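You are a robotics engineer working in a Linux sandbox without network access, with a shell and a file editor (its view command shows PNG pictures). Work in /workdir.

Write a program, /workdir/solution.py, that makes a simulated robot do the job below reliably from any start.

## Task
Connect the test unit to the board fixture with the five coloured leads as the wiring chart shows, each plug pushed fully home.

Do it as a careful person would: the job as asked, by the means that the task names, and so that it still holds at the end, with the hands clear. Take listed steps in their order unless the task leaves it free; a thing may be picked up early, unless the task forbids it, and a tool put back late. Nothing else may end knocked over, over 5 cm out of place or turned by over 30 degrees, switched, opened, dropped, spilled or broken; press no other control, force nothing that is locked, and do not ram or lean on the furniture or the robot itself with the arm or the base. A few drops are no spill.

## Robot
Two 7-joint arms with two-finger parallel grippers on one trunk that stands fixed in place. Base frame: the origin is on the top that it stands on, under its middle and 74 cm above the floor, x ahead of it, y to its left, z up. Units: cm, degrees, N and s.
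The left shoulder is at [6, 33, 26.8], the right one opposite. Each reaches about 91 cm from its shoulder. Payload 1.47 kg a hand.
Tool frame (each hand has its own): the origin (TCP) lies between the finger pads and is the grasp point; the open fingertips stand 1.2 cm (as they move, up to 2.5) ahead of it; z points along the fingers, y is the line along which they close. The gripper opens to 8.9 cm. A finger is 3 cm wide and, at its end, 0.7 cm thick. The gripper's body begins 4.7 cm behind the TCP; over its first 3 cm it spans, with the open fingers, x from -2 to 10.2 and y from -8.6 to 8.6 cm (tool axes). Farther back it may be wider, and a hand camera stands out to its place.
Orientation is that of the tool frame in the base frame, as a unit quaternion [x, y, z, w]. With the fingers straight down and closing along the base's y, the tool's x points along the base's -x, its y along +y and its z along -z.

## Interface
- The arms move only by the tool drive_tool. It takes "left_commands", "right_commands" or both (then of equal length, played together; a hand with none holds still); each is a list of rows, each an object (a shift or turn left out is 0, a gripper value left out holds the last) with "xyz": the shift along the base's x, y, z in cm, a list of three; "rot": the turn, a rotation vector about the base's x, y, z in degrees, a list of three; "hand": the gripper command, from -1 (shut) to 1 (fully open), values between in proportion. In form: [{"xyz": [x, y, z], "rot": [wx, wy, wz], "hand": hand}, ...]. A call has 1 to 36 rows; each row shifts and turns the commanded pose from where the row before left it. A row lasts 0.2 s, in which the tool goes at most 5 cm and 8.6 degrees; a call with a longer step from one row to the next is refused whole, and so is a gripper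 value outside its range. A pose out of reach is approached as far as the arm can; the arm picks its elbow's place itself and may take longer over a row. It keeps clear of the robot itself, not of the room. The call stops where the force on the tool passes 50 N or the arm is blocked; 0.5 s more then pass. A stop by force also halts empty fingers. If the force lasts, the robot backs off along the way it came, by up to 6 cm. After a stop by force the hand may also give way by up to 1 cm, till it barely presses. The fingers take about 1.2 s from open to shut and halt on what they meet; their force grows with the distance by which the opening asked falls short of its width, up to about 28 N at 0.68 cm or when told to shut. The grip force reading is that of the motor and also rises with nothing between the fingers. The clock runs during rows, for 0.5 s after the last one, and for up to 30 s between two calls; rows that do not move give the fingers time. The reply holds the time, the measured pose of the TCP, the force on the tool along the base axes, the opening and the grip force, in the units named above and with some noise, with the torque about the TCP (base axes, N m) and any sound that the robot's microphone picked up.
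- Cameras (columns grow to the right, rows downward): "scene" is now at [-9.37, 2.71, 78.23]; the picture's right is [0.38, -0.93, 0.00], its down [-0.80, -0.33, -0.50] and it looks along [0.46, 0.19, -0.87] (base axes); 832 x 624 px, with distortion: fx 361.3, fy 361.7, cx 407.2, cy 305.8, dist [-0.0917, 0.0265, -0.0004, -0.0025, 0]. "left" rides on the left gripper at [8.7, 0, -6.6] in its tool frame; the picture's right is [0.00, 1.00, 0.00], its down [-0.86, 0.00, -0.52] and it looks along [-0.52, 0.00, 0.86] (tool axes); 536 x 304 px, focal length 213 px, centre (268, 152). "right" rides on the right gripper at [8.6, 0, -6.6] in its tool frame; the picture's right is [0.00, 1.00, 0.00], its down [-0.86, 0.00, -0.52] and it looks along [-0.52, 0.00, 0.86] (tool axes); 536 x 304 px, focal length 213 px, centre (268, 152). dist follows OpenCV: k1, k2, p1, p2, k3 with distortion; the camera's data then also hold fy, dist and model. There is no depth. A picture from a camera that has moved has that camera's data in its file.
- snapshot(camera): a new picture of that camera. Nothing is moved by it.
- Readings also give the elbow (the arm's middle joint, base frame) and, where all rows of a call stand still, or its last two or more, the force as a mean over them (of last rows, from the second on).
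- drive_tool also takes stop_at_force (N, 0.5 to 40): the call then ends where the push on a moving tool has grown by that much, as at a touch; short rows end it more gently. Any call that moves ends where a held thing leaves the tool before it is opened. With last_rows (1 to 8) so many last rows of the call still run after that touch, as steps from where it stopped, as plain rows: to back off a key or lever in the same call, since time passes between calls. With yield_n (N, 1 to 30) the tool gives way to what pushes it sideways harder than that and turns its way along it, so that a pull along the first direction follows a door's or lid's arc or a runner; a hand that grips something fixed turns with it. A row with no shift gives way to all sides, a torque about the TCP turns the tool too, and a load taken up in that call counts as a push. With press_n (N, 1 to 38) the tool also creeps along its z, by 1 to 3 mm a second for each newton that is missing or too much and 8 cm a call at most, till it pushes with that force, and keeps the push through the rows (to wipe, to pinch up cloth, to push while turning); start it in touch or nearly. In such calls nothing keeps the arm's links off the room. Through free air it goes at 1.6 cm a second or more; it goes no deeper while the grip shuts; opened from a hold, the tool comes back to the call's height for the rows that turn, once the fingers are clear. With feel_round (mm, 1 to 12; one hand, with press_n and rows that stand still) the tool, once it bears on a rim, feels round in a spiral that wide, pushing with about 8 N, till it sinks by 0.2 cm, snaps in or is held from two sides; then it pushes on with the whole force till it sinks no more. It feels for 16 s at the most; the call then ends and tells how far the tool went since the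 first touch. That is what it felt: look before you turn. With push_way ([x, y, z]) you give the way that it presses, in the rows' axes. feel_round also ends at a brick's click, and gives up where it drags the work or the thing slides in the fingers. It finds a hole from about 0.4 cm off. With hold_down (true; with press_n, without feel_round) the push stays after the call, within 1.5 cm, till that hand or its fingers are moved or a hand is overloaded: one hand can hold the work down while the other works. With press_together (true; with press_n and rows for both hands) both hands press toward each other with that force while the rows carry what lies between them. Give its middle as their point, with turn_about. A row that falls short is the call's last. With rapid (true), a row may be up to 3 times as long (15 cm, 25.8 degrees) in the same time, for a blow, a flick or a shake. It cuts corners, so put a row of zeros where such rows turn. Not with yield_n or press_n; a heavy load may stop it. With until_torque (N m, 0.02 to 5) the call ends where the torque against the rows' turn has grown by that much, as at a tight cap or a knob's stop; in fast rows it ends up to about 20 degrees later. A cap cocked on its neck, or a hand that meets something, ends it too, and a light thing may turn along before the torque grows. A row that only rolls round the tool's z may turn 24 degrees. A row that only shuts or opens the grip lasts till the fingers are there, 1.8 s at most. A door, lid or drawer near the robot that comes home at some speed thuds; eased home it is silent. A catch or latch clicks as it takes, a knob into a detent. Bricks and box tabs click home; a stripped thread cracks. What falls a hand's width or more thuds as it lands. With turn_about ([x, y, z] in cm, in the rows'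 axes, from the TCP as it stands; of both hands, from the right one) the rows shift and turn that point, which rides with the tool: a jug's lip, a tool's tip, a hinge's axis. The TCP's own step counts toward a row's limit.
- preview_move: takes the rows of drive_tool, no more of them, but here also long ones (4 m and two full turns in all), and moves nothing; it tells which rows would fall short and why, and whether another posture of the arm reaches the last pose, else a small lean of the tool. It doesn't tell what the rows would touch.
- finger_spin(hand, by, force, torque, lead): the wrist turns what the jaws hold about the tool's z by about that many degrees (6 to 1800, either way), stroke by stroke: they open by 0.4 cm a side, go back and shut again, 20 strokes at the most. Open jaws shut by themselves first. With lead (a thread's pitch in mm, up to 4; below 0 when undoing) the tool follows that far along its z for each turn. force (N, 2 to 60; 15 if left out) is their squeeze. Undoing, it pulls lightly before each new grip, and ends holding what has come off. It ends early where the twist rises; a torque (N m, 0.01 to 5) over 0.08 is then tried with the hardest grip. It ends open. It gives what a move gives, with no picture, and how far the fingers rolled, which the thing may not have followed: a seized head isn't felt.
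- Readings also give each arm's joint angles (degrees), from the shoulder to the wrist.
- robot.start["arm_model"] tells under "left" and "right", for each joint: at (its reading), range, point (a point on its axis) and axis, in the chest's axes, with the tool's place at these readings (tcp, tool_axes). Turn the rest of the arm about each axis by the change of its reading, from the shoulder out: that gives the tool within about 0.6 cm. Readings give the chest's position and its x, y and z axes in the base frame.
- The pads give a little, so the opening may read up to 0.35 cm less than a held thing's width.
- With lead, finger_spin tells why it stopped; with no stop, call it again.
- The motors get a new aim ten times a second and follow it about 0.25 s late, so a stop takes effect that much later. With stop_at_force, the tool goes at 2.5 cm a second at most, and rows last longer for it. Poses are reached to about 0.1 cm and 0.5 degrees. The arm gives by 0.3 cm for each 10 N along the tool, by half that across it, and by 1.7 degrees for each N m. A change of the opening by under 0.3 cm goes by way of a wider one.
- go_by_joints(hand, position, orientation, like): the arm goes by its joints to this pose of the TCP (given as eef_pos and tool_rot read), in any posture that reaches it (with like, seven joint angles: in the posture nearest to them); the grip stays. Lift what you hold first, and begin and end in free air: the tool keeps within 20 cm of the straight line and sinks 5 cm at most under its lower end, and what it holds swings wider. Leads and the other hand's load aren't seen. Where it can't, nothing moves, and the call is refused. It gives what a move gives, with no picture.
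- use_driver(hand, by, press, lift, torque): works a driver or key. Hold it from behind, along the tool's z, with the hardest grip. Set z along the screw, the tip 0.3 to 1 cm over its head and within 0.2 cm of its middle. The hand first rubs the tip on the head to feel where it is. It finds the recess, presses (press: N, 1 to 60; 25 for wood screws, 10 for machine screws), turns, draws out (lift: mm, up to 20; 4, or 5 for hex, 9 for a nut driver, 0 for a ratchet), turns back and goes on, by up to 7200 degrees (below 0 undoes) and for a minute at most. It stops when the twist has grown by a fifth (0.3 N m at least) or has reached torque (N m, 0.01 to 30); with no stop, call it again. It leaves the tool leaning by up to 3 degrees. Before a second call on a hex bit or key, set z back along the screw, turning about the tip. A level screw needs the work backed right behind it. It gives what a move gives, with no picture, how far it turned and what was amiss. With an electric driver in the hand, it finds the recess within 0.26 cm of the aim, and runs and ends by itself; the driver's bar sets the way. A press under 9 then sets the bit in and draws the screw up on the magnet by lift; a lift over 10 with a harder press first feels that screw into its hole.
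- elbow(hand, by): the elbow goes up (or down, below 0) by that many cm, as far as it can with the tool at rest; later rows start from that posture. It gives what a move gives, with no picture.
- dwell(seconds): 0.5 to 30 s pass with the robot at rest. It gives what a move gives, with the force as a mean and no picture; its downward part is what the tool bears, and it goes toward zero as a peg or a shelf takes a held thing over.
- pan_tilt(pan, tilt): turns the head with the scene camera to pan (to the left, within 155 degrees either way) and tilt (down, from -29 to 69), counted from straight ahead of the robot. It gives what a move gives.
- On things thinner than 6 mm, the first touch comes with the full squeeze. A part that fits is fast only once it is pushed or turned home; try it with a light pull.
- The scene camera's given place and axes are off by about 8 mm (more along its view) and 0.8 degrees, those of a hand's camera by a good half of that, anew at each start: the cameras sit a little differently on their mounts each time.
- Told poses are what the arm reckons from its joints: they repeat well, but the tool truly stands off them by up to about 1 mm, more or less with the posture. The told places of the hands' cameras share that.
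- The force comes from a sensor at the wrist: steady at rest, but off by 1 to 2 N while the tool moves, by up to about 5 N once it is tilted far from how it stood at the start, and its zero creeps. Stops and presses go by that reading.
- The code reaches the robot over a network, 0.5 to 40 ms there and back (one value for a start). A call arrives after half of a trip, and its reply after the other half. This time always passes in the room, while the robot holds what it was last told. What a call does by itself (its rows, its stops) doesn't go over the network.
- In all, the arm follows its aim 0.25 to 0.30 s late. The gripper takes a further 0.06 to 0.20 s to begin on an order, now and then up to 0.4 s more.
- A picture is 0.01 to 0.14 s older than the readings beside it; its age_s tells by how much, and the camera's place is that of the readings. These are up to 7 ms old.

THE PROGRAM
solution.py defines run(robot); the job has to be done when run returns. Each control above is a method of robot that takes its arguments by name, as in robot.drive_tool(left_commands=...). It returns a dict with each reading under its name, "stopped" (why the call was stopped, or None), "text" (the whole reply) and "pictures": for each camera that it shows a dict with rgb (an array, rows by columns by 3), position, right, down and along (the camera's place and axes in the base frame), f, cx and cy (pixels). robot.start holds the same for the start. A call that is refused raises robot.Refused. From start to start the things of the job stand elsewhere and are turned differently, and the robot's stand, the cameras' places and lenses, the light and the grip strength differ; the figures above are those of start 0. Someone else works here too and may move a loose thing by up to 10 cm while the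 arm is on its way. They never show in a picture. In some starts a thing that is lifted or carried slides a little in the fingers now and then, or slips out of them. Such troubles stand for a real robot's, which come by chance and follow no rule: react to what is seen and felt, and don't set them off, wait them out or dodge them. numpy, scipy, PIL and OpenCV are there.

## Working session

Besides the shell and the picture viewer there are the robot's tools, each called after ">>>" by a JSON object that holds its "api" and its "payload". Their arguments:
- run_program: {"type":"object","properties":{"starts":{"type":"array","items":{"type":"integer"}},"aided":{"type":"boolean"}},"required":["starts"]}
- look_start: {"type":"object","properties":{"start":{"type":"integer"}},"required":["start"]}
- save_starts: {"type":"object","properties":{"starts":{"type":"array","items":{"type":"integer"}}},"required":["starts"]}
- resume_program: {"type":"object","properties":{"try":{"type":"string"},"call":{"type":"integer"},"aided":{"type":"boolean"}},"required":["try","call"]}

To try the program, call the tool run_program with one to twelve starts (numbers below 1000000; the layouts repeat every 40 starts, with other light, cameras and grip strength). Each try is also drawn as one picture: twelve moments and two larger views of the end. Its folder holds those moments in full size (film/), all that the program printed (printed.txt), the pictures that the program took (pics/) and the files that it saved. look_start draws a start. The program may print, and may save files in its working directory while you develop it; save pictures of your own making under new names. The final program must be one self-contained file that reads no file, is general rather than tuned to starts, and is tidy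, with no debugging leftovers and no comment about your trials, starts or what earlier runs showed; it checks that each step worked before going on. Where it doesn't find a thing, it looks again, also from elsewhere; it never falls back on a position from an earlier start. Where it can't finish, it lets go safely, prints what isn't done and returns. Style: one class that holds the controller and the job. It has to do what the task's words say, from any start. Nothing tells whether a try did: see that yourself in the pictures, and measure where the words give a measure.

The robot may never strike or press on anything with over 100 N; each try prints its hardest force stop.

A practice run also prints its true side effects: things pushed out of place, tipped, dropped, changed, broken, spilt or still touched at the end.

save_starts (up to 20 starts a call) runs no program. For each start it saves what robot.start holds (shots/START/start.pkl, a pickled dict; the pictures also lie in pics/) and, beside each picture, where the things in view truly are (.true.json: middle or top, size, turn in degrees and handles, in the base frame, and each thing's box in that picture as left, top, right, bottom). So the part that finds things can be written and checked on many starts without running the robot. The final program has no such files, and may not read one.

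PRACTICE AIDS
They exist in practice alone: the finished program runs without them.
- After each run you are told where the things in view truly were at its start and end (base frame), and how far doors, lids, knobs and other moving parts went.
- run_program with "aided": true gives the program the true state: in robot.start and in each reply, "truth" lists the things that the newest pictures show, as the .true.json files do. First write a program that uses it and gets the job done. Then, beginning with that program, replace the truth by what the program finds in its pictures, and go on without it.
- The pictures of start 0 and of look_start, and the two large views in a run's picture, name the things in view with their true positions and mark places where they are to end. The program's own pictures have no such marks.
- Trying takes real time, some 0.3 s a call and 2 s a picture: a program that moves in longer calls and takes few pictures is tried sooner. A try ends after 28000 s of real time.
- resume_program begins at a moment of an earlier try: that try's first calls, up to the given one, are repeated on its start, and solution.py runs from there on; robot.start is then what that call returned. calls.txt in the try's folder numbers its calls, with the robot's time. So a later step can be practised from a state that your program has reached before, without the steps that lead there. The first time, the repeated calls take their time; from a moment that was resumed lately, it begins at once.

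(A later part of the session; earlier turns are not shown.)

>>> {"api": "run_program", "payload": {"starts": [710,712,715,716,717,719,720,723,729,734,735,744]}}

```text
start 710: the program ran to its end; ended at 522 s after 276 calls; force stops 0; side effects: none; picture: runs/056_start710/film.png
truly, at the start (base frame, cm): yellow test lead middle [55.4, 16.0, 0.3]; yellow plug middle [39.5, -2.2, 0.7], turned 101.0 degrees; yellow plug middle [71.3, 34.2, 0.7], turned 22.0 degrees; red test lead middle [36.1, 5.6, 0.4]; red plug middle [17.4, -9.5, 0.7], turned -44.0 degrees; red plug middle [55.9, 19.4, 0.7], turned 165.0 degrees; green test lead middle [49.0, 16.9, 0.3]; green plug middle [33.1, -1.3, 0.7], turned 46.0 degrees; green plug middle [65.7, 34.3, 0.7], turned 37.0 degrees; black test lead middle [32.6, 14.5, 0.4]; black plug middle [11.9, 4.2, 0.7], turned -59.0 degrees; black plug middle [49.8, 27.9, 0.7], turned 7.0 degrees; blue test lead middle [33.4, 18.4, 0.3]; blue plug middle [16.6, 0.9, 0.7], turned 28.0 degrees; blue plug middle [50.0, 36.0, 0.7], turned -144.0 degrees; wiring chart middle [48.3, 79.1, 13.3], turned 36.0 degrees
truly, at the end (base frame, cm): yellow test lead middle [42.1, 18.3, 2.0]; yellow plug middle [26.4, 19.6, 4.0], turned -73.0 degrees; yellow plug middle [41.4, 34.6, 4.0], turned 133.0 degrees; red test lead middle [36.9, 14.3, 1.8]; red plug middle [21.0, 14.2, 4.0], turned -107.0 degrees; red plug middle [38.7, 31.9, 4.0], turned 105.0 degrees; green test lead middle [47.9, 24.2, 1.9]; green plug middle [31.8, 24.9, 4.0], turned -143.0 degrees; green plug middle [46.8, 39.9, 4.0], turned -160.0 degrees; black test lead middle [41.5, 19.7, 1.8]; black plug middle [23.7, 16.9, 4.0], turned -143.0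 degrees; black plug middle [44.1, 37.2, 4.0], turned -139.0 degrees; blue test lead middle [46.7, 24.8, 1.8]; blue plug middle [29.1, 22.3, 4.0], turned -133.0 degrees; blue plug middle [49.4, 42.6, 4.0], turned -139.0 degrees
All five leads are connected as the chart shows.

start 712: the program ran to its end; ended at 863 s after 461 calls; force stops 0; side effects: none; picture: runs/056_start712/film.png
truly, at the start (base frame, cm): yellow test lead middle [47.4, 14.6, 0.3]; yellow plug middle [31.3, -3.4, 0.7], turned 91.0 degrees; yellow plug middle [63.6, 32.6, 0.7], turned 32.0 degrees; red test lead middle [22.5, 11.5, 0.3]; red plug middle [6.2, -6.4, 0.7], turned 102.0 degrees; red plug middle [38.8, 29.4, 0.7], turned 4.0 degrees; green test lead middle [38.7, 12.9, 0.3]; green plug middle [20.9, -3.6, 0.7], turned 30.0 degrees; green plug middle [56.5, 29.2, 0.7], turned 42.0 degrees; black test lead middle [33.6, 25.9, 0.3]; black plug middle [17.3, 8.0, 0.7], turned 33.0 degrees; black plug middle [49.9, 43.8, 0.7], turned 53.0 degrees; blue test lead middle [31.1, 18.0, 0.3]; blue plug middle [12.9, 2.0, 0.7], turned 39.0 degrees; blue plug middle [49.0, 34.2, 0.7], turned 59.0 degrees; wiring chart middle [38.9, 67.2, 13.3], turned 27.0 degrees
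truly, at the end (base frame, cm): yellow test lead middle [33.8, 10.7, 2.0]; yellow plug middle [19.3, 12.5, 4.0], turned -145.0 degrees; yellow plug middle [34.3, 27.5, 4.0], turned -1.0 degrees; red test lead middle [30.4, 7.8, 1.6]; red plug middle [14.0, 7.1, 4.0], turned 59.0 degrees; red plug middle [31.6, 24.8, 4.0], turned -133.0 degrees; green test lead middle [39.8, 16.7, 2.1]; green plug middle [24.7, 17.9, 4.0], turned -151.0 degrees; green plug middle [39.7, 32.9, 4.0], turned 6.0 degrees; black test lead middle [34.8, 12.7, 2.2]; black plug middle [16.7, 9.8, 4.0], turned -32.0 degrees; black plug middle [37.0, 30.2, 4.0], turned -128.0 degrees; blue test lead middle [39.6, 17.9, 1.8]; blue plug middle [22.0, 15.2, 4.0], turned 45.0 degrees; blue plug middle [42.4, 35.5, 4.0], turned 45.0 degrees
All five leads are connected as the chart shows.

start 715: the program ran to its end; ended at 495 s after 273 calls; force stops 0; side effects: none; picture: runs/056_start715/film.png
truly, at the start (base frame, cm): yellow test lead middle [45.2, 8.5, 0.3]; yellow plug middle [28.9, -9.5, 0.7], turned 91.0 degrees; yellow plug middle [61.4, 26.4, 0.7], turned 31.0 degrees; red test lead middle [34.5, 7.6, 0.3]; red plug middle [16.7, -8.7, 0.7], turned 37.0 degrees; red plug middle [52.5, 23.9, 0.7], turned 2.0 degrees; green test lead middle [40.3, 18.0, 0.3]; green plug middle [23.1, 0.9, 0.7], turned 32.0 degrees; green plug middle [57.4, 35.0, 0.7], turned 44.0 degrees; black test lead middle [26.2, 6.6, 0.3]; black plug middle [9.2, -10.7, 0.7], turned 27.0 degrees; black plug middle [43.0, 24.0, 0.7], turned 51.0 degrees; blue test lead middle [31.7, 19.8, 0.3]; blue plug middle [14.0, 3.3, 0.7], turned 15.0 degrees; blue plug middle [49.3, 36.3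, 0.7], turned 46.0 degrees
truly, at the end (base frame, cm): yellow test lead middle [34.9, 11.2, 2.0]; yellow plug middle [19.3, 12.5, 4.0], turned 23.0 degrees; yellow plug middle [34.3, 27.5, 4.0], turned 117.0 degrees; red test lead middle [30.7, 7.9, 1.9]; red plug middle [13.9, 7.1, 4.0], turned 37.0 degrees; red plug middle [31.6, 24.8, 4.0], turned -140.0 degrees; green test lead middle [40.9, 17.3, 1.9]; green plug middle [24.7, 17.9, 4.0], turned -152.0 degrees; green plug middle [39.7, 32.9, 4.0], turned 101.0 degrees; black test lead middle [34.4, 12.5, 1.9]; black plug middle [16.6, 9.8, 4.0], turned -93.0 degrees; black plug middle [37.0, 30.2, 4.0], turned 44.0 degrees; blue test lead middle [39.4, 17.6, 1.8]; blue plug middle [22.0, 15.2, 4.0], turned -137.0 degrees; blue plug middle [42.4, 35.5, 4.0], turned 165.0 degrees
All five leads are connected as the chart shows.

start 716: the program ran to its end; ended at 540 s after 298 calls; force stops 0; side effects: none; picture: runs/056_start716/film.png
truly, at the start (base frame, cm): yellow test lead middle [49.8, 11.7, 0.3]; yellow plug middle [32.2, -4.9, 0.7], turned 86.0 degrees; yellow plug middle [67.3, 28.4, 0.7], turned 27.0 degrees; red test lead middle [25.6, 7.3, 0.3]; red plug middle [7.1, -8.2, 0.7], turned 33.0 degrees; red plug middle [42.5, 24.5, 0.7], turned -10.0 degrees; green test lead middle [36.6, 4.6, 0.3]; green plug middle [18.9, -11.9, 0.7], turned 30.0 degrees; green plug middle [54.4, 21.0, 0.7], turned 42.0 degrees; black test lead middle [37.2, 13.3, 0.3]; black plug middle [20.8, -4.4, 0.7], turned 16.0 degrees; black plug middle [53.5, 31.3, 0.7], turned 35.0 degrees; blue test lead middle [32.7, 21.7, 0.3]; blue plug middle [15.9, 4.2, 0.7], turned 19.0 degrees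; blue plug middle [49.4, 39.2, 0.7], turned 49.0 degrees; wiring chart middle [34.6, 67.1, 13.3], turned 27.0 degrees
truly, at the end (base frame, cm): yellow test lead middle [34.9, 11.2, 2.0]; yellow plug middle [19.3, 12.5, 4.0], turned -125.0 degrees; yellow plug middle [34.3, 27.5, 4.0], turned 98.0 degrees; red test lead middle [31.3, 8.7, 1.7]; red plug middle [13.9, 7.1, 4.0], turned -69.0 degrees; red plug middle [31.6, 24.8, 4.0], turned 7.0 degrees; green test lead middle [40.8, 17.2, 1.9]; green plug middle [24.7, 17.9, 4.0], turned -120.0 degrees; green plug middle [39.7, 32.8, 4.0], turned -133.0 degrees; black test lead middle [34.2, 12.3, 2.0]; black plug middle [16.6, 9.8, 4.0], turned -121.0 degrees; black plug middle [37.0, 30.1, 4.0], turned 39.0 degrees; blue test lead middle [39.6, 17.7, 1.7]; blue plug middle [22.0, 15.2, 4.0], turned -138.0 degrees; blue plug middle [42.4, 35.5, 4.0], turned -131.0 degrees
All five leads are connected as the chart shows.

start 717: the program ran to its end; ended at 541 s after 286 calls; force stops 0; side effects: none; picture: runs/056_start717/film.png
truly, at the start (base frame, cm): yellow test lead middle [45.5, 8.4, 0.4]; yellow plug middle [28.7, -8.8, 0.7], turned 125.0 degrees; yellow plug middle [62.6, 25.3, 0.7], turned 59.0 degrees; red test lead middle [38.7, 2.6, 0.3]; red plug middle [19.4, -11.9, 0.7], turned 35.0 degrees; red plug middle [58.1, 17.0, 0.7], turned -2.0 degrees; green test lead middle [39.2, 12.3, 0.3]; green plug middle [21.4, -4.1, 0.7], turned 30.0 degrees; green plug middle [57.1, 28.7, 0.7], turned 42.0 degrees; black test lead middle [31.6, 22.2, 0.3]; black plug middle [14.7, 4.9, 0.7], turned 27.0 degrees; black plug middle [48.4, 39.6, 0.7], turned 51.0 degrees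; blue test lead middle [34.8, 17.9, 0.3]; blue plug middle [17.2, 1.2, 0.7], turned 16.0 degrees; blue plug middle [52.2, 34.7, 0.7], turned 46.0 degrees; wiring chart middle [43.6, 71.7, 13.3], turned 34.0 degrees
truly, at the end (base frame, cm): yellow test lead middle [35.0, 11.3, 1.9]; yellow plug middle [19.3, 12.5, 4.0], turned -136.0 degrees; yellow plug middle [34.3, 27.5, 4.0], turned -171.0 degrees; red test lead middle [31.0, 7.9, 2.1]; red plug middle [13.9, 7.1, 4.0], turned 41.0 degrees; red plug middle [31.7, 24.7, 4.0], turned 40.0 degrees; green test lead middle [40.9, 17.3, 1.9]; green plug middle [24.7, 17.9, 4.0], turned -138.0 degrees; green plug middle [39.7, 32.8, 4.0], turned 153.0 degrees; black test lead middle [34.5, 12.6, 1.8]; black plug middle [16.6, 9.8, 4.0], turned -130.0 degrees; black plug middle [37.1, 30.1, 4.0], turned -130.0 degrees; blue test lead middle [39.5, 17.6, 1.9]; blue plug middle [22.0, 15.2, 4.0], turned -125.0 degrees; blue plug middle [42.4, 35.5, 4.0], turned 68.0 degrees
All five leads are connected as the chart shows.

start 719: the program ran to its end; ended at 545 s after 287 calls; force stops 0; side effects: none; picture: runs/056_start719/film.png
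truly, at the start (base frame, cm): yellow test lead middle [50.2, 15.3, 0.3]; yellow plug middle [32.9, -1.6, 0.7], turned 87.0 degrees; yellow plug middle [67.6, 32.1, 0.7], turned 28.0 degrees; red test lead middle [37.0, 12.3, 0.3]; red plug middle [17.9, -2.6, 0.7], turned 33.0 degrees; red plug middle [56.1, 27.1, 0.7], turned -2.0 degrees; green test lead middle [47.0, 35.4, 0.4]; green plug middle [27.7, 21.0, 0.7], turned -150.0 degrees; green plug middle [65.2, 50.7, 0.7], turned -8.0 degrees; black test lead middle [29.9, 18.8, 0.3]; black plug middle [9.4, 6.1, 0.7], turned 31.0 degrees; black plug middle [50.1, 32.1, 0.7], turned 27.0 degrees; blue test lead middle [42.5, 30.1, 0.3]; blue plug middle [28.4, 10.8, 0.7], turned -62.0 degrees; blue plug middle [55.6, 50.2, 0.7], turned 130.0 degrees; wiring chart middle [51.4, 77.7, 13.3], turned 34.0 degrees
truly, at the end (base frame, cm): yellow test lead middle [42.0, 18.3, 1.9]; yellow plug middle [26.4, 19.6, 4.0], turned -132.0 degrees; yellow plug middle [41.4, 34.5, 4.0], turned 111.0 degrees; red test lead middle [37.4, 14.7, 1.8]; red plug middle [21.0, 14.2, 4.0], turned -103.0 degrees; red plug middle [38.7, 31.9, 4.0], turned 49.0 degrees; green test lead middle [48.8, 25.6, 1.8]; green plug middle [31.8, 25.0, 4.0], turned 100.0 degrees; green plug middle [46.8, 39.9, 4.0], turned 153.0 degrees; black test lead middle [41.0, 19.4, 1.9]; black plug middle [23.7, 16.9, 4.0], turned -138.0 degrees; black plug middle [44.1, 37.2, 4.0], turned 56.0 degrees; blue test lead middle [46.5, 24.8, 1.8]; blue plug middle [29.1, 22.3, 4.0], turned -147.0 degrees; blue plug middle [49.4, 42.6, 4.0], turned -148.0 degrees
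All five leads are connected as the chart shows.

start 720: the program ran to its end; ended at 577 s after 301 calls; force stops 0; side effects: none; picture: runs/056_start720/film.png
truly, at the start (base frame, cm): yellow test lead middle [55.5, 23.8, 0.4]; yellow plug middle [41.7, 4.3, 0.7], turned 128.0 degrees; yellow plug middle [68.1, 44.3, 0.7], turned 60.0 degrees; red test lead middle [45.9, 12.0, 0.3]; red plug middle [30.0, -6.1, 0.7], turned 46.0 degrees; red plug middle [62.2, 29.8, 0.7], turned 31.0 degrees; green test lead middle [28.2, 21.0, 0.3]; green plug middle [9.6, 5.5, 0.7], turned 41.0 degrees; green plug middle [47.1, 36.0, 0.7], turned 33.0 degrees; black test lead middle [40.4, 33.0, 0.4]; black plug middle [25.4, 14.3, 0.7], turned 61.0 degrees; black plug middle [57.3, 50.2, 0.7], turned 39.0 degrees; blue test lead middle [37.9, 11.0, 0.3]; blue plug middle [23.1, -8.2, 0.7], turned 25.0 degrees; blue plug middle [52.7, 30.2, 0.7], turned 55.0 degrees; wiring chart middle [50.5, 78.4, 13.3], turned 29.0 degrees
truly, at the end (base frame, cm): yellow test lead middle [43.7, 20.7, 2.0]; yellow plug middle [26.4, 19.6, 4.0], turned -137.0 degrees; yellow plug middle [41.4, 34.5, 4.0], turned -84.0 degrees; red test lead middle [38.1, 15.2, 2.0]; red plug middle [21.0, 14.2, 4.0], turned -99.0 degrees; red plug middle [38.7, 31.9, 4.0], turned -2.0 degrees; green test lead middle [42.9, 23.3, 1.6]; green plug middle [31.7, 24.9, 4.0], turned -136.0 degrees; green plug middle [46.7, 39.9, 4.0], turned -115.0 degrees; black test lead middle [42.0, 23.3, 1.8]; black plug middle [23.7, 16.9, 4.0], turned 46.0 degrees; black plug middle [44.1, 37.3, 4.0], turned 168.0 degrees; blue test lead middle [46.0, 24.4, 1.9]; blue plug middle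 [29.1, 22.3, 4.0], turned -60.0 degrees; blue plug middle [49.4, 42.6, 4.0], turned -144.0 degrees
All five leads are connected as the chart shows.

start 723: the program ran to its end; ended at 551 s after 286 calls; force stops 0; side effects: none; picture: runs/056_start723/film.png
truly, at the start (base frame, cm): yellow test lead middle [42.6, 2.2, 0.3]; yellow plug middle [26.2, -15.6, 0.7], turned 93.0 degrees; yellow plug middle [58.9, 20.1, 0.7], turned 26.0 degrees; red test lead middle [32.8, -0.5, 0.3]; red plug middle [19.7, -20.5, 0.7], turned 139.0 degrees; red plug middle [47.5, 18.5, 0.7], turned 43.0 degrees; green test lead middle [41.2, 9.9, 0.4]; green plug middle [26.3, -9.0, 0.7], turned 51.0 degrees; green plug middle [56.0, 28.8, 0.7], turned 94.0 degrees; black test lead middle [23.8, 7.3, 0.3]; black plug middle [6.6, -9.7, 0.7], turned 26.0 degrees; black plug middle [41.0, 24.4, 0.7], turned 50.0 degrees; blue test lead middle [29.2, 14.7, 0.3]; blue plug middle [11.7, -2.1, 0.7], turned 16.0 degrees; blue plug middle [46.6, 31.5, 0.7], turned 47.0 degrees; wiring chart middle [44.0, 70.7, 13.3], turned 35.0 degrees
truly, at the end (base frame, cm): yellow test lead middle [35.2, 11.4, 1.9]; yellow plug middle [19.3, 12.5, 4.0], turned -41.0 degrees; yellow plug middle [34.3, 27.5, 4.0], turned -154.0 degrees; red test lead middle [30.9, 8.1, 1.9]; red plug middle [13.9, 7.1, 4.0], turned 41.0 degrees; red plug middle [31.6, 24.8, 4.0], turned 35.0 degrees; green test lead middle [40.7, 17.1, 1.8]; green plug middle [24.7, 17.9, 4.0], turned 74.0 degrees; green plug middle [39.7, 32.8, 4.0], turned 128.0 degrees; black test lead middle [34.5, 12.6, 1.9]; black plug middle [16.6, 9.8, 4.0], turned 12.0 degrees; black plug middle [37.0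, 30.2, 4.0], turned -132.0 degrees; blue test lead middle [39.7, 17.9, 1.8]; blue plug middle [22.0, 15.2, 4.0], turned -156.0 degrees; blue plug middle [42.4, 35.5, 4.0], turned 170.0 degrees
All five leads are connected as the chart shows.

start 729: the program ran to its end; ended at 703 s after 375 calls; force stops 0; side effects: none; picture: runs/056_start729/film.png
truly, at the start (base frame, cm): yellow test lead middle [45.4, 23.0, 0.3]; yellow plug middle [28.2, 6.0, 0.7], turned 90.0 degrees; yellow plug middle [62.6, 40.1, 0.7], turned 24.0 degrees; red test lead middle [33.2, 3.8, 0.3]; red plug middle [15.0, -12.0, 0.7], turned -37.0 degrees; red plug middle [51.6, 19.6, 0.7], turned 41.0 degrees; green test lead middle [42.7, 9.3, 0.3]; green plug middle [29.3, -10.9, 0.7], turned 37.0 degrees; green plug middle [56.2, 29.4, 0.7], turned 137.0 degrees; black test lead middle [33.0, 17.7, 0.4]; black plug middle [19.5, -2.3, 0.7], turned 59.0 degrees; black plug middle [45.7, 38.3, 0.7], turned 67.0 degrees; blue test lead middle [33.9, 21.6, 0.3]; blue plug middle [16.4, 4.8, 0.7], turned -10.0 degrees; blue plug middle [51.4, 38.3, 0.7], turned 25.0 degrees; wiring chart middle [36.5, 62.0, 13.3], turned 33.0 degrees
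truly, at the end (base frame, cm): yellow test lead middle [35.7, 12.3, 1.9]; yellow plug middle [19.3, 12.5, 4.0], turned -140.0 degrees; yellow plug middle [34.3, 27.5, 4.0], turned 83.0 degrees; red test lead middle [30.5, 7.7, 1.9]; red plug middle [13.9, 7.1, 4.0], turned 41.0 degrees; red plug middle [31.6, 24.8, 4.0], turned 43.0 degrees; green test lead middle [40.7, 17.1, 1.9]; green plug middle [24.7, 17.9, 4.0], turned -138.0 degrees; green plug middle [39.7, 32.9, 4.0], turned -106.0 degrees; black test lead middle [34.5, 12.5, 2.1]; black plug middle [16.6, 9.8, 4.0], turned -136.0 degrees; black plug middle [37.0, 30.2, 4.0], turned 22.0 degrees; blue test lead middle [39.5, 17.7, 1.8]; blue plug middle [22.0, 15.2, 4.0], turned -137.0 degrees; blue plug middle [42.4, 35.5, 4.0], turned 23.0 degrees; wiring chart middle [36.5, 62.0, 13.3], turned 33.0 degrees
All five leads are connected as the chart shows.

start 734: the program ran to its end; ended at 540 s after 304 calls; force stops 0; side effects: none; picture: runs/056_start734/film.png
truly, at the start (base frame, cm): yellow test lead middle [49.9, 11.7, 0.3]; yellow plug middle [31.8, -4.2, 0.7], turned 84.0 degrees; yellow plug middle [68.1, 27.7, 0.7], turned 25.0 degrees; red test lead middle [36.2, 4.3, 0.3]; red plug middle [18.5, -12.2, 0.7], turned 38.0 degrees; red plug middle [54.1, 20.7, 0.7], turned 3.0 degrees; green test lead middle [44.2, 21.4, 0.3]; green plug middle [27.2, 4.1, 0.7], turned 28.0 degrees; green plug middle [59.7, 39.7, 0.7], turned 50.0 degrees; black test lead middle [29.9, 9.8, 0.3]; black plug middle [12.5, -7.0, 0.7], turned -37.0 degrees; black plug middle [47.0, 27.0, 0.7], turned -162.0 degrees; blue test lead middle [35.7, 19.7, 0.3]; blue plug middle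 [19.1, 2.1, 0.7], turned 19.0 degrees; blue plug middle [52.3, 37.3, 0.7], turned 46.0 degrees; wiring chart middle [31.5, 65.4, 13.3], turned 24.0 degrees
truly, at the end (base frame, cm): yellow test lead middle [34.1, 10.7, 2.1]; yellow plug middle [19.3, 12.5, 4.0], turned -141.0 degrees; yellow plug middle [34.3, 27.5, 4.0], turned -160.0 degrees; red test lead middle [31.6, 8.7, 2.2]; red plug middle [14.0, 7.1, 4.0], turned -69.0 degrees; red plug middle [31.6, 24.8, 4.0], turned -95.0 degrees; green test lead middle [40.9, 17.3, 1.9]; green plug middle [24.7, 17.9, 4.0], turned 122.0 degrees; green plug middle [39.7, 32.9, 4.0], turned -153.0 degrees; black test lead middle [34.5, 12.5, 1.9]; black plug middle [16.6, 9.8, 4.0], turned -116.0 degrees; black plug middle [37.0, 30.2, 4.0], turned 7.0 degrees; blue test lead middle [39.5, 17.6, 1.8]; blue plug middle [22.0, 15.2, 4.0], turned -136.0 degrees; blue plug middle [42.4, 35.5, 4.0], turned 115.0 degrees
All five leads are connected as the chart shows.

start 735: the program ran to its end; ended at 536 s after 290 calls; force stops 0; side effects: none; picture: runs/056_start735/film.png
truly, at the start (base frame, cm): yellow test lead middle [44.1, 6.2, 0.3]; yellow plug middle [25.5, -9.3, 0.7], turned 83.0 degrees; yellow plug middle [62.6, 21.7, 0.7], turned 23.0 degrees; red test lead middle [35.3, 6.7, 0.3]; red plug middle [16.3, -8.3, 0.7], turned 33.0 degrees; red plug middle [54.3, 21.7, 0.7], turned -2.0 degrees; green test lead middle [42.0, 24.3, 0.3]; green plug middle [21.9, 11.0, 0.7], turned -109.0 degrees; green plug middle [61.7, 38.3, 0.7], turned 23.0 degrees; black test lead middle [26.8, 11.6, 0.3]; black plug middle [8.4, -4.0, 0.7], turned -7.0 degrees; black plug middle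 [44.2, 28.4, 0.7], turned 50.0 degrees; blue test lead middle [34.4, 21.5, 0.5]; blue plug middle [16.8, 4.9, 0.9], turned -42.0 degrees; blue plug middle [52.4, 37.3, 0.7], turned 104.0 degrees; wiring chart middle [40.6, 72.0, 13.3], turned 21.0 degrees
truly, at the end (base frame, cm): yellow test lead middle [34.9, 11.2, 1.9]; yellow plug middle [19.3, 12.5, 4.0], turned -19.0 degrees; yellow plug middle [34.3, 27.5, 4.0], turned 171.0 degrees; red test lead middle [30.8, 8.0, 1.8]; red plug middle [13.9, 7.1, 4.0], turned 39.0 degrees; red plug middle [31.6, 24.8, 4.0], turned 52.0 degrees; green test lead middle [41.7, 19.2, 1.8]; green plug middle [24.7, 17.9, 4.0], turned 69.0 degrees; green plug middle [39.7, 32.9, 4.0], turned 156.0 degrees; black test lead middle [34.4, 12.6, 1.8]; black plug middle [16.6, 9.8, 4.0], turned -133.0 degrees; black plug middle [37.0, 30.2, 4.0], turned 71.0 degrees; blue test lead middle [39.5, 17.6, 2.0]; blue plug middle [22.0, 15.2, 4.0], turned -136.0 degrees; blue plug middle [42.3, 35.5, 4.0], turned -137.0 degrees
All five leads are connected as the chart shows.

start 744: the program ran to its end; ended at 500 s after 273 calls; force stops 0; side effects: none; picture: runs/056_start744/film.png
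truly, at the start (base frame, cm): yellow test lead middle [50.7, 10.0, 0.3]; yellow plug middle [34.2, -7.7, 0.7], turned 90.0 degrees; yellow plug middle [67.2, 27.8, 0.7], turned 31.0 degrees; red test lead middle [46.0, 15.6, 0.3]; red plug middle [29.4, -2.0, 0.7], turned 42.0 degrees; red plug middle [62.6, 33.2, 0.7], turned 7.0 degrees; green test lead middle [46.0, 31.5, 0.3]; green plug middle [27.7, 15.6, 0.7], turned -57.0 degrees; green plug middle [64.4, 47.2, 0.7], turned -89.0 degrees; black test lead middle [36.1, 14.3, 0.3]; black plug middle [18.8, -2.7, 0.7], turned 26.0 degrees; black plug middle [53.3, 31.3, 0.7], turned 50.0 degrees; blue test lead middle [32.4, 21.5, 0.3]; blue plug middle [14.1, 5.6, 0.7], turned 19.0 degrees; blue plug middle [50.9, 37.1, 0.7], turned 36.0 degrees; wiring chart middle [41.2, 74.9, 13.3], turned 25.0 degrees
truly, at the end (base frame, cm): yellow test lead middle [42.2, 18.5, 2.0]; yellow plug middle [26.4, 19.6, 4.0], turned -107.0 degrees; yellow plug middle [41.4, 34.5, 4.0], turned 126.0 degrees; red test lead middle [37.8, 15.0, 1.8]; red plug middle [21.0, 14.2, 4.0], turned -99.0 degrees; red plug middle [38.7, 31.9, 4.0], turned -155.0 degrees; green test lead middle [48.6, 25.4, 1.8]; green plug middle [31.8, 24.9, 4.0], turned -136.0 degrees; green plug middle [46.8, 39.9, 4.0], turned 169.0 degrees; black test lead middle [41.5, 19.6, 1.9]; black plug middle [23.7, 16.9, 4.0], turned -100.0 degrees; black plug middle [44.1, 37.2, 4.0], turned -130.0 degrees; blue test lead middle [46.1, 24.4, 1.7]; blue plug middle [29.1, 22.3, 4.0], turned -144.0 degrees; blue plug middle [49.4, 42.6, 4.0], turned -135.0 degrees
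All five leads are connected as the chart shows.
```

View /workdir/runs/056_start712/film.png

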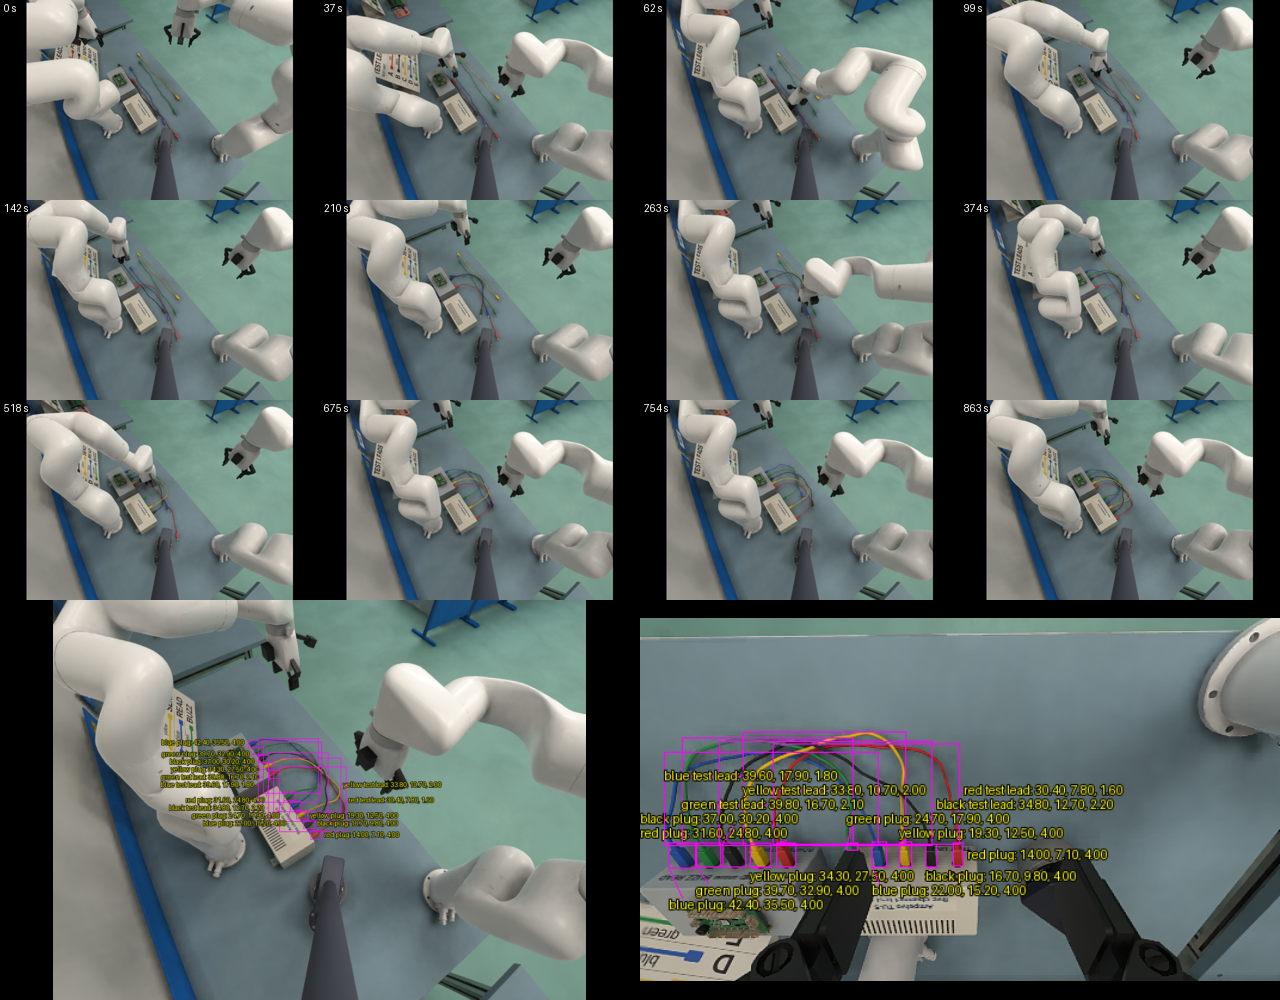

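View /workdir/runs/056_start729/film.png

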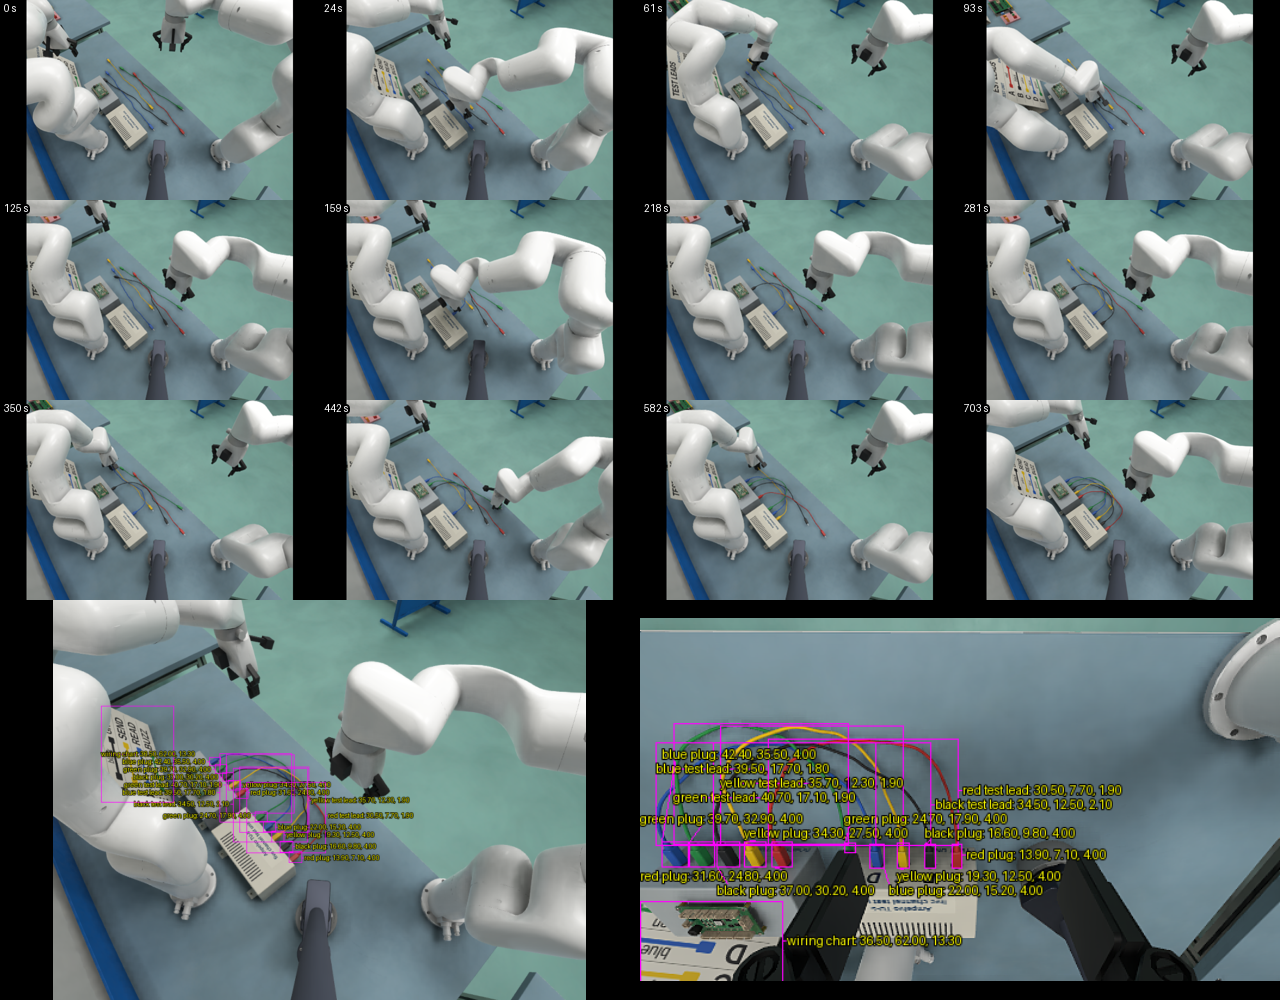

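```bash
cd /workdir && for s in 710 712 729 720; do echo == $s; ls runs/056_start$s; cat runs/056_start$s/printed.txt; done; head -20 runs/056_start712/calls.txt
```

```text
== 710
calls.txt
film
film.png
pics
printed.txt
solution.py
All five leads are connected as the chart shows.
== 712
calls.txt
film
film.png
pics
printed.txt
solution.py
All five leads are connected as the chart shows.
== 729
calls.txt
film
film.png
pics
printed.txt
solution.py
All five leads are connected as the chart shows.
== 720
calls.txt
film
film.png
pics
printed.txt
solution.py
All five leads are connected as the chart shows.
1 5.4 s go_by_joints
2 5.4 s snapshot
3 7.0 s drive_tool
4 8.4 s drive_tool
5 12.7 s go_by_joints
6 14.4 s drive_tool
7 14.4 s snapshot
8 16.4 s drive_tool
9 16.4 s snapshot
10 18.8 s drive_tool
11 18.8 s snapshot
12 21.6 s drive_tool
13 21.6 s snapshot
14 24.1 s drive_tool
15 24.1 s snapshot
16 25.3 s drive_tool
17 26.9 s drive_tool
18 26.9 s snapshot
19 28.9 s drive_tool
20 28.9 s snapshot
```

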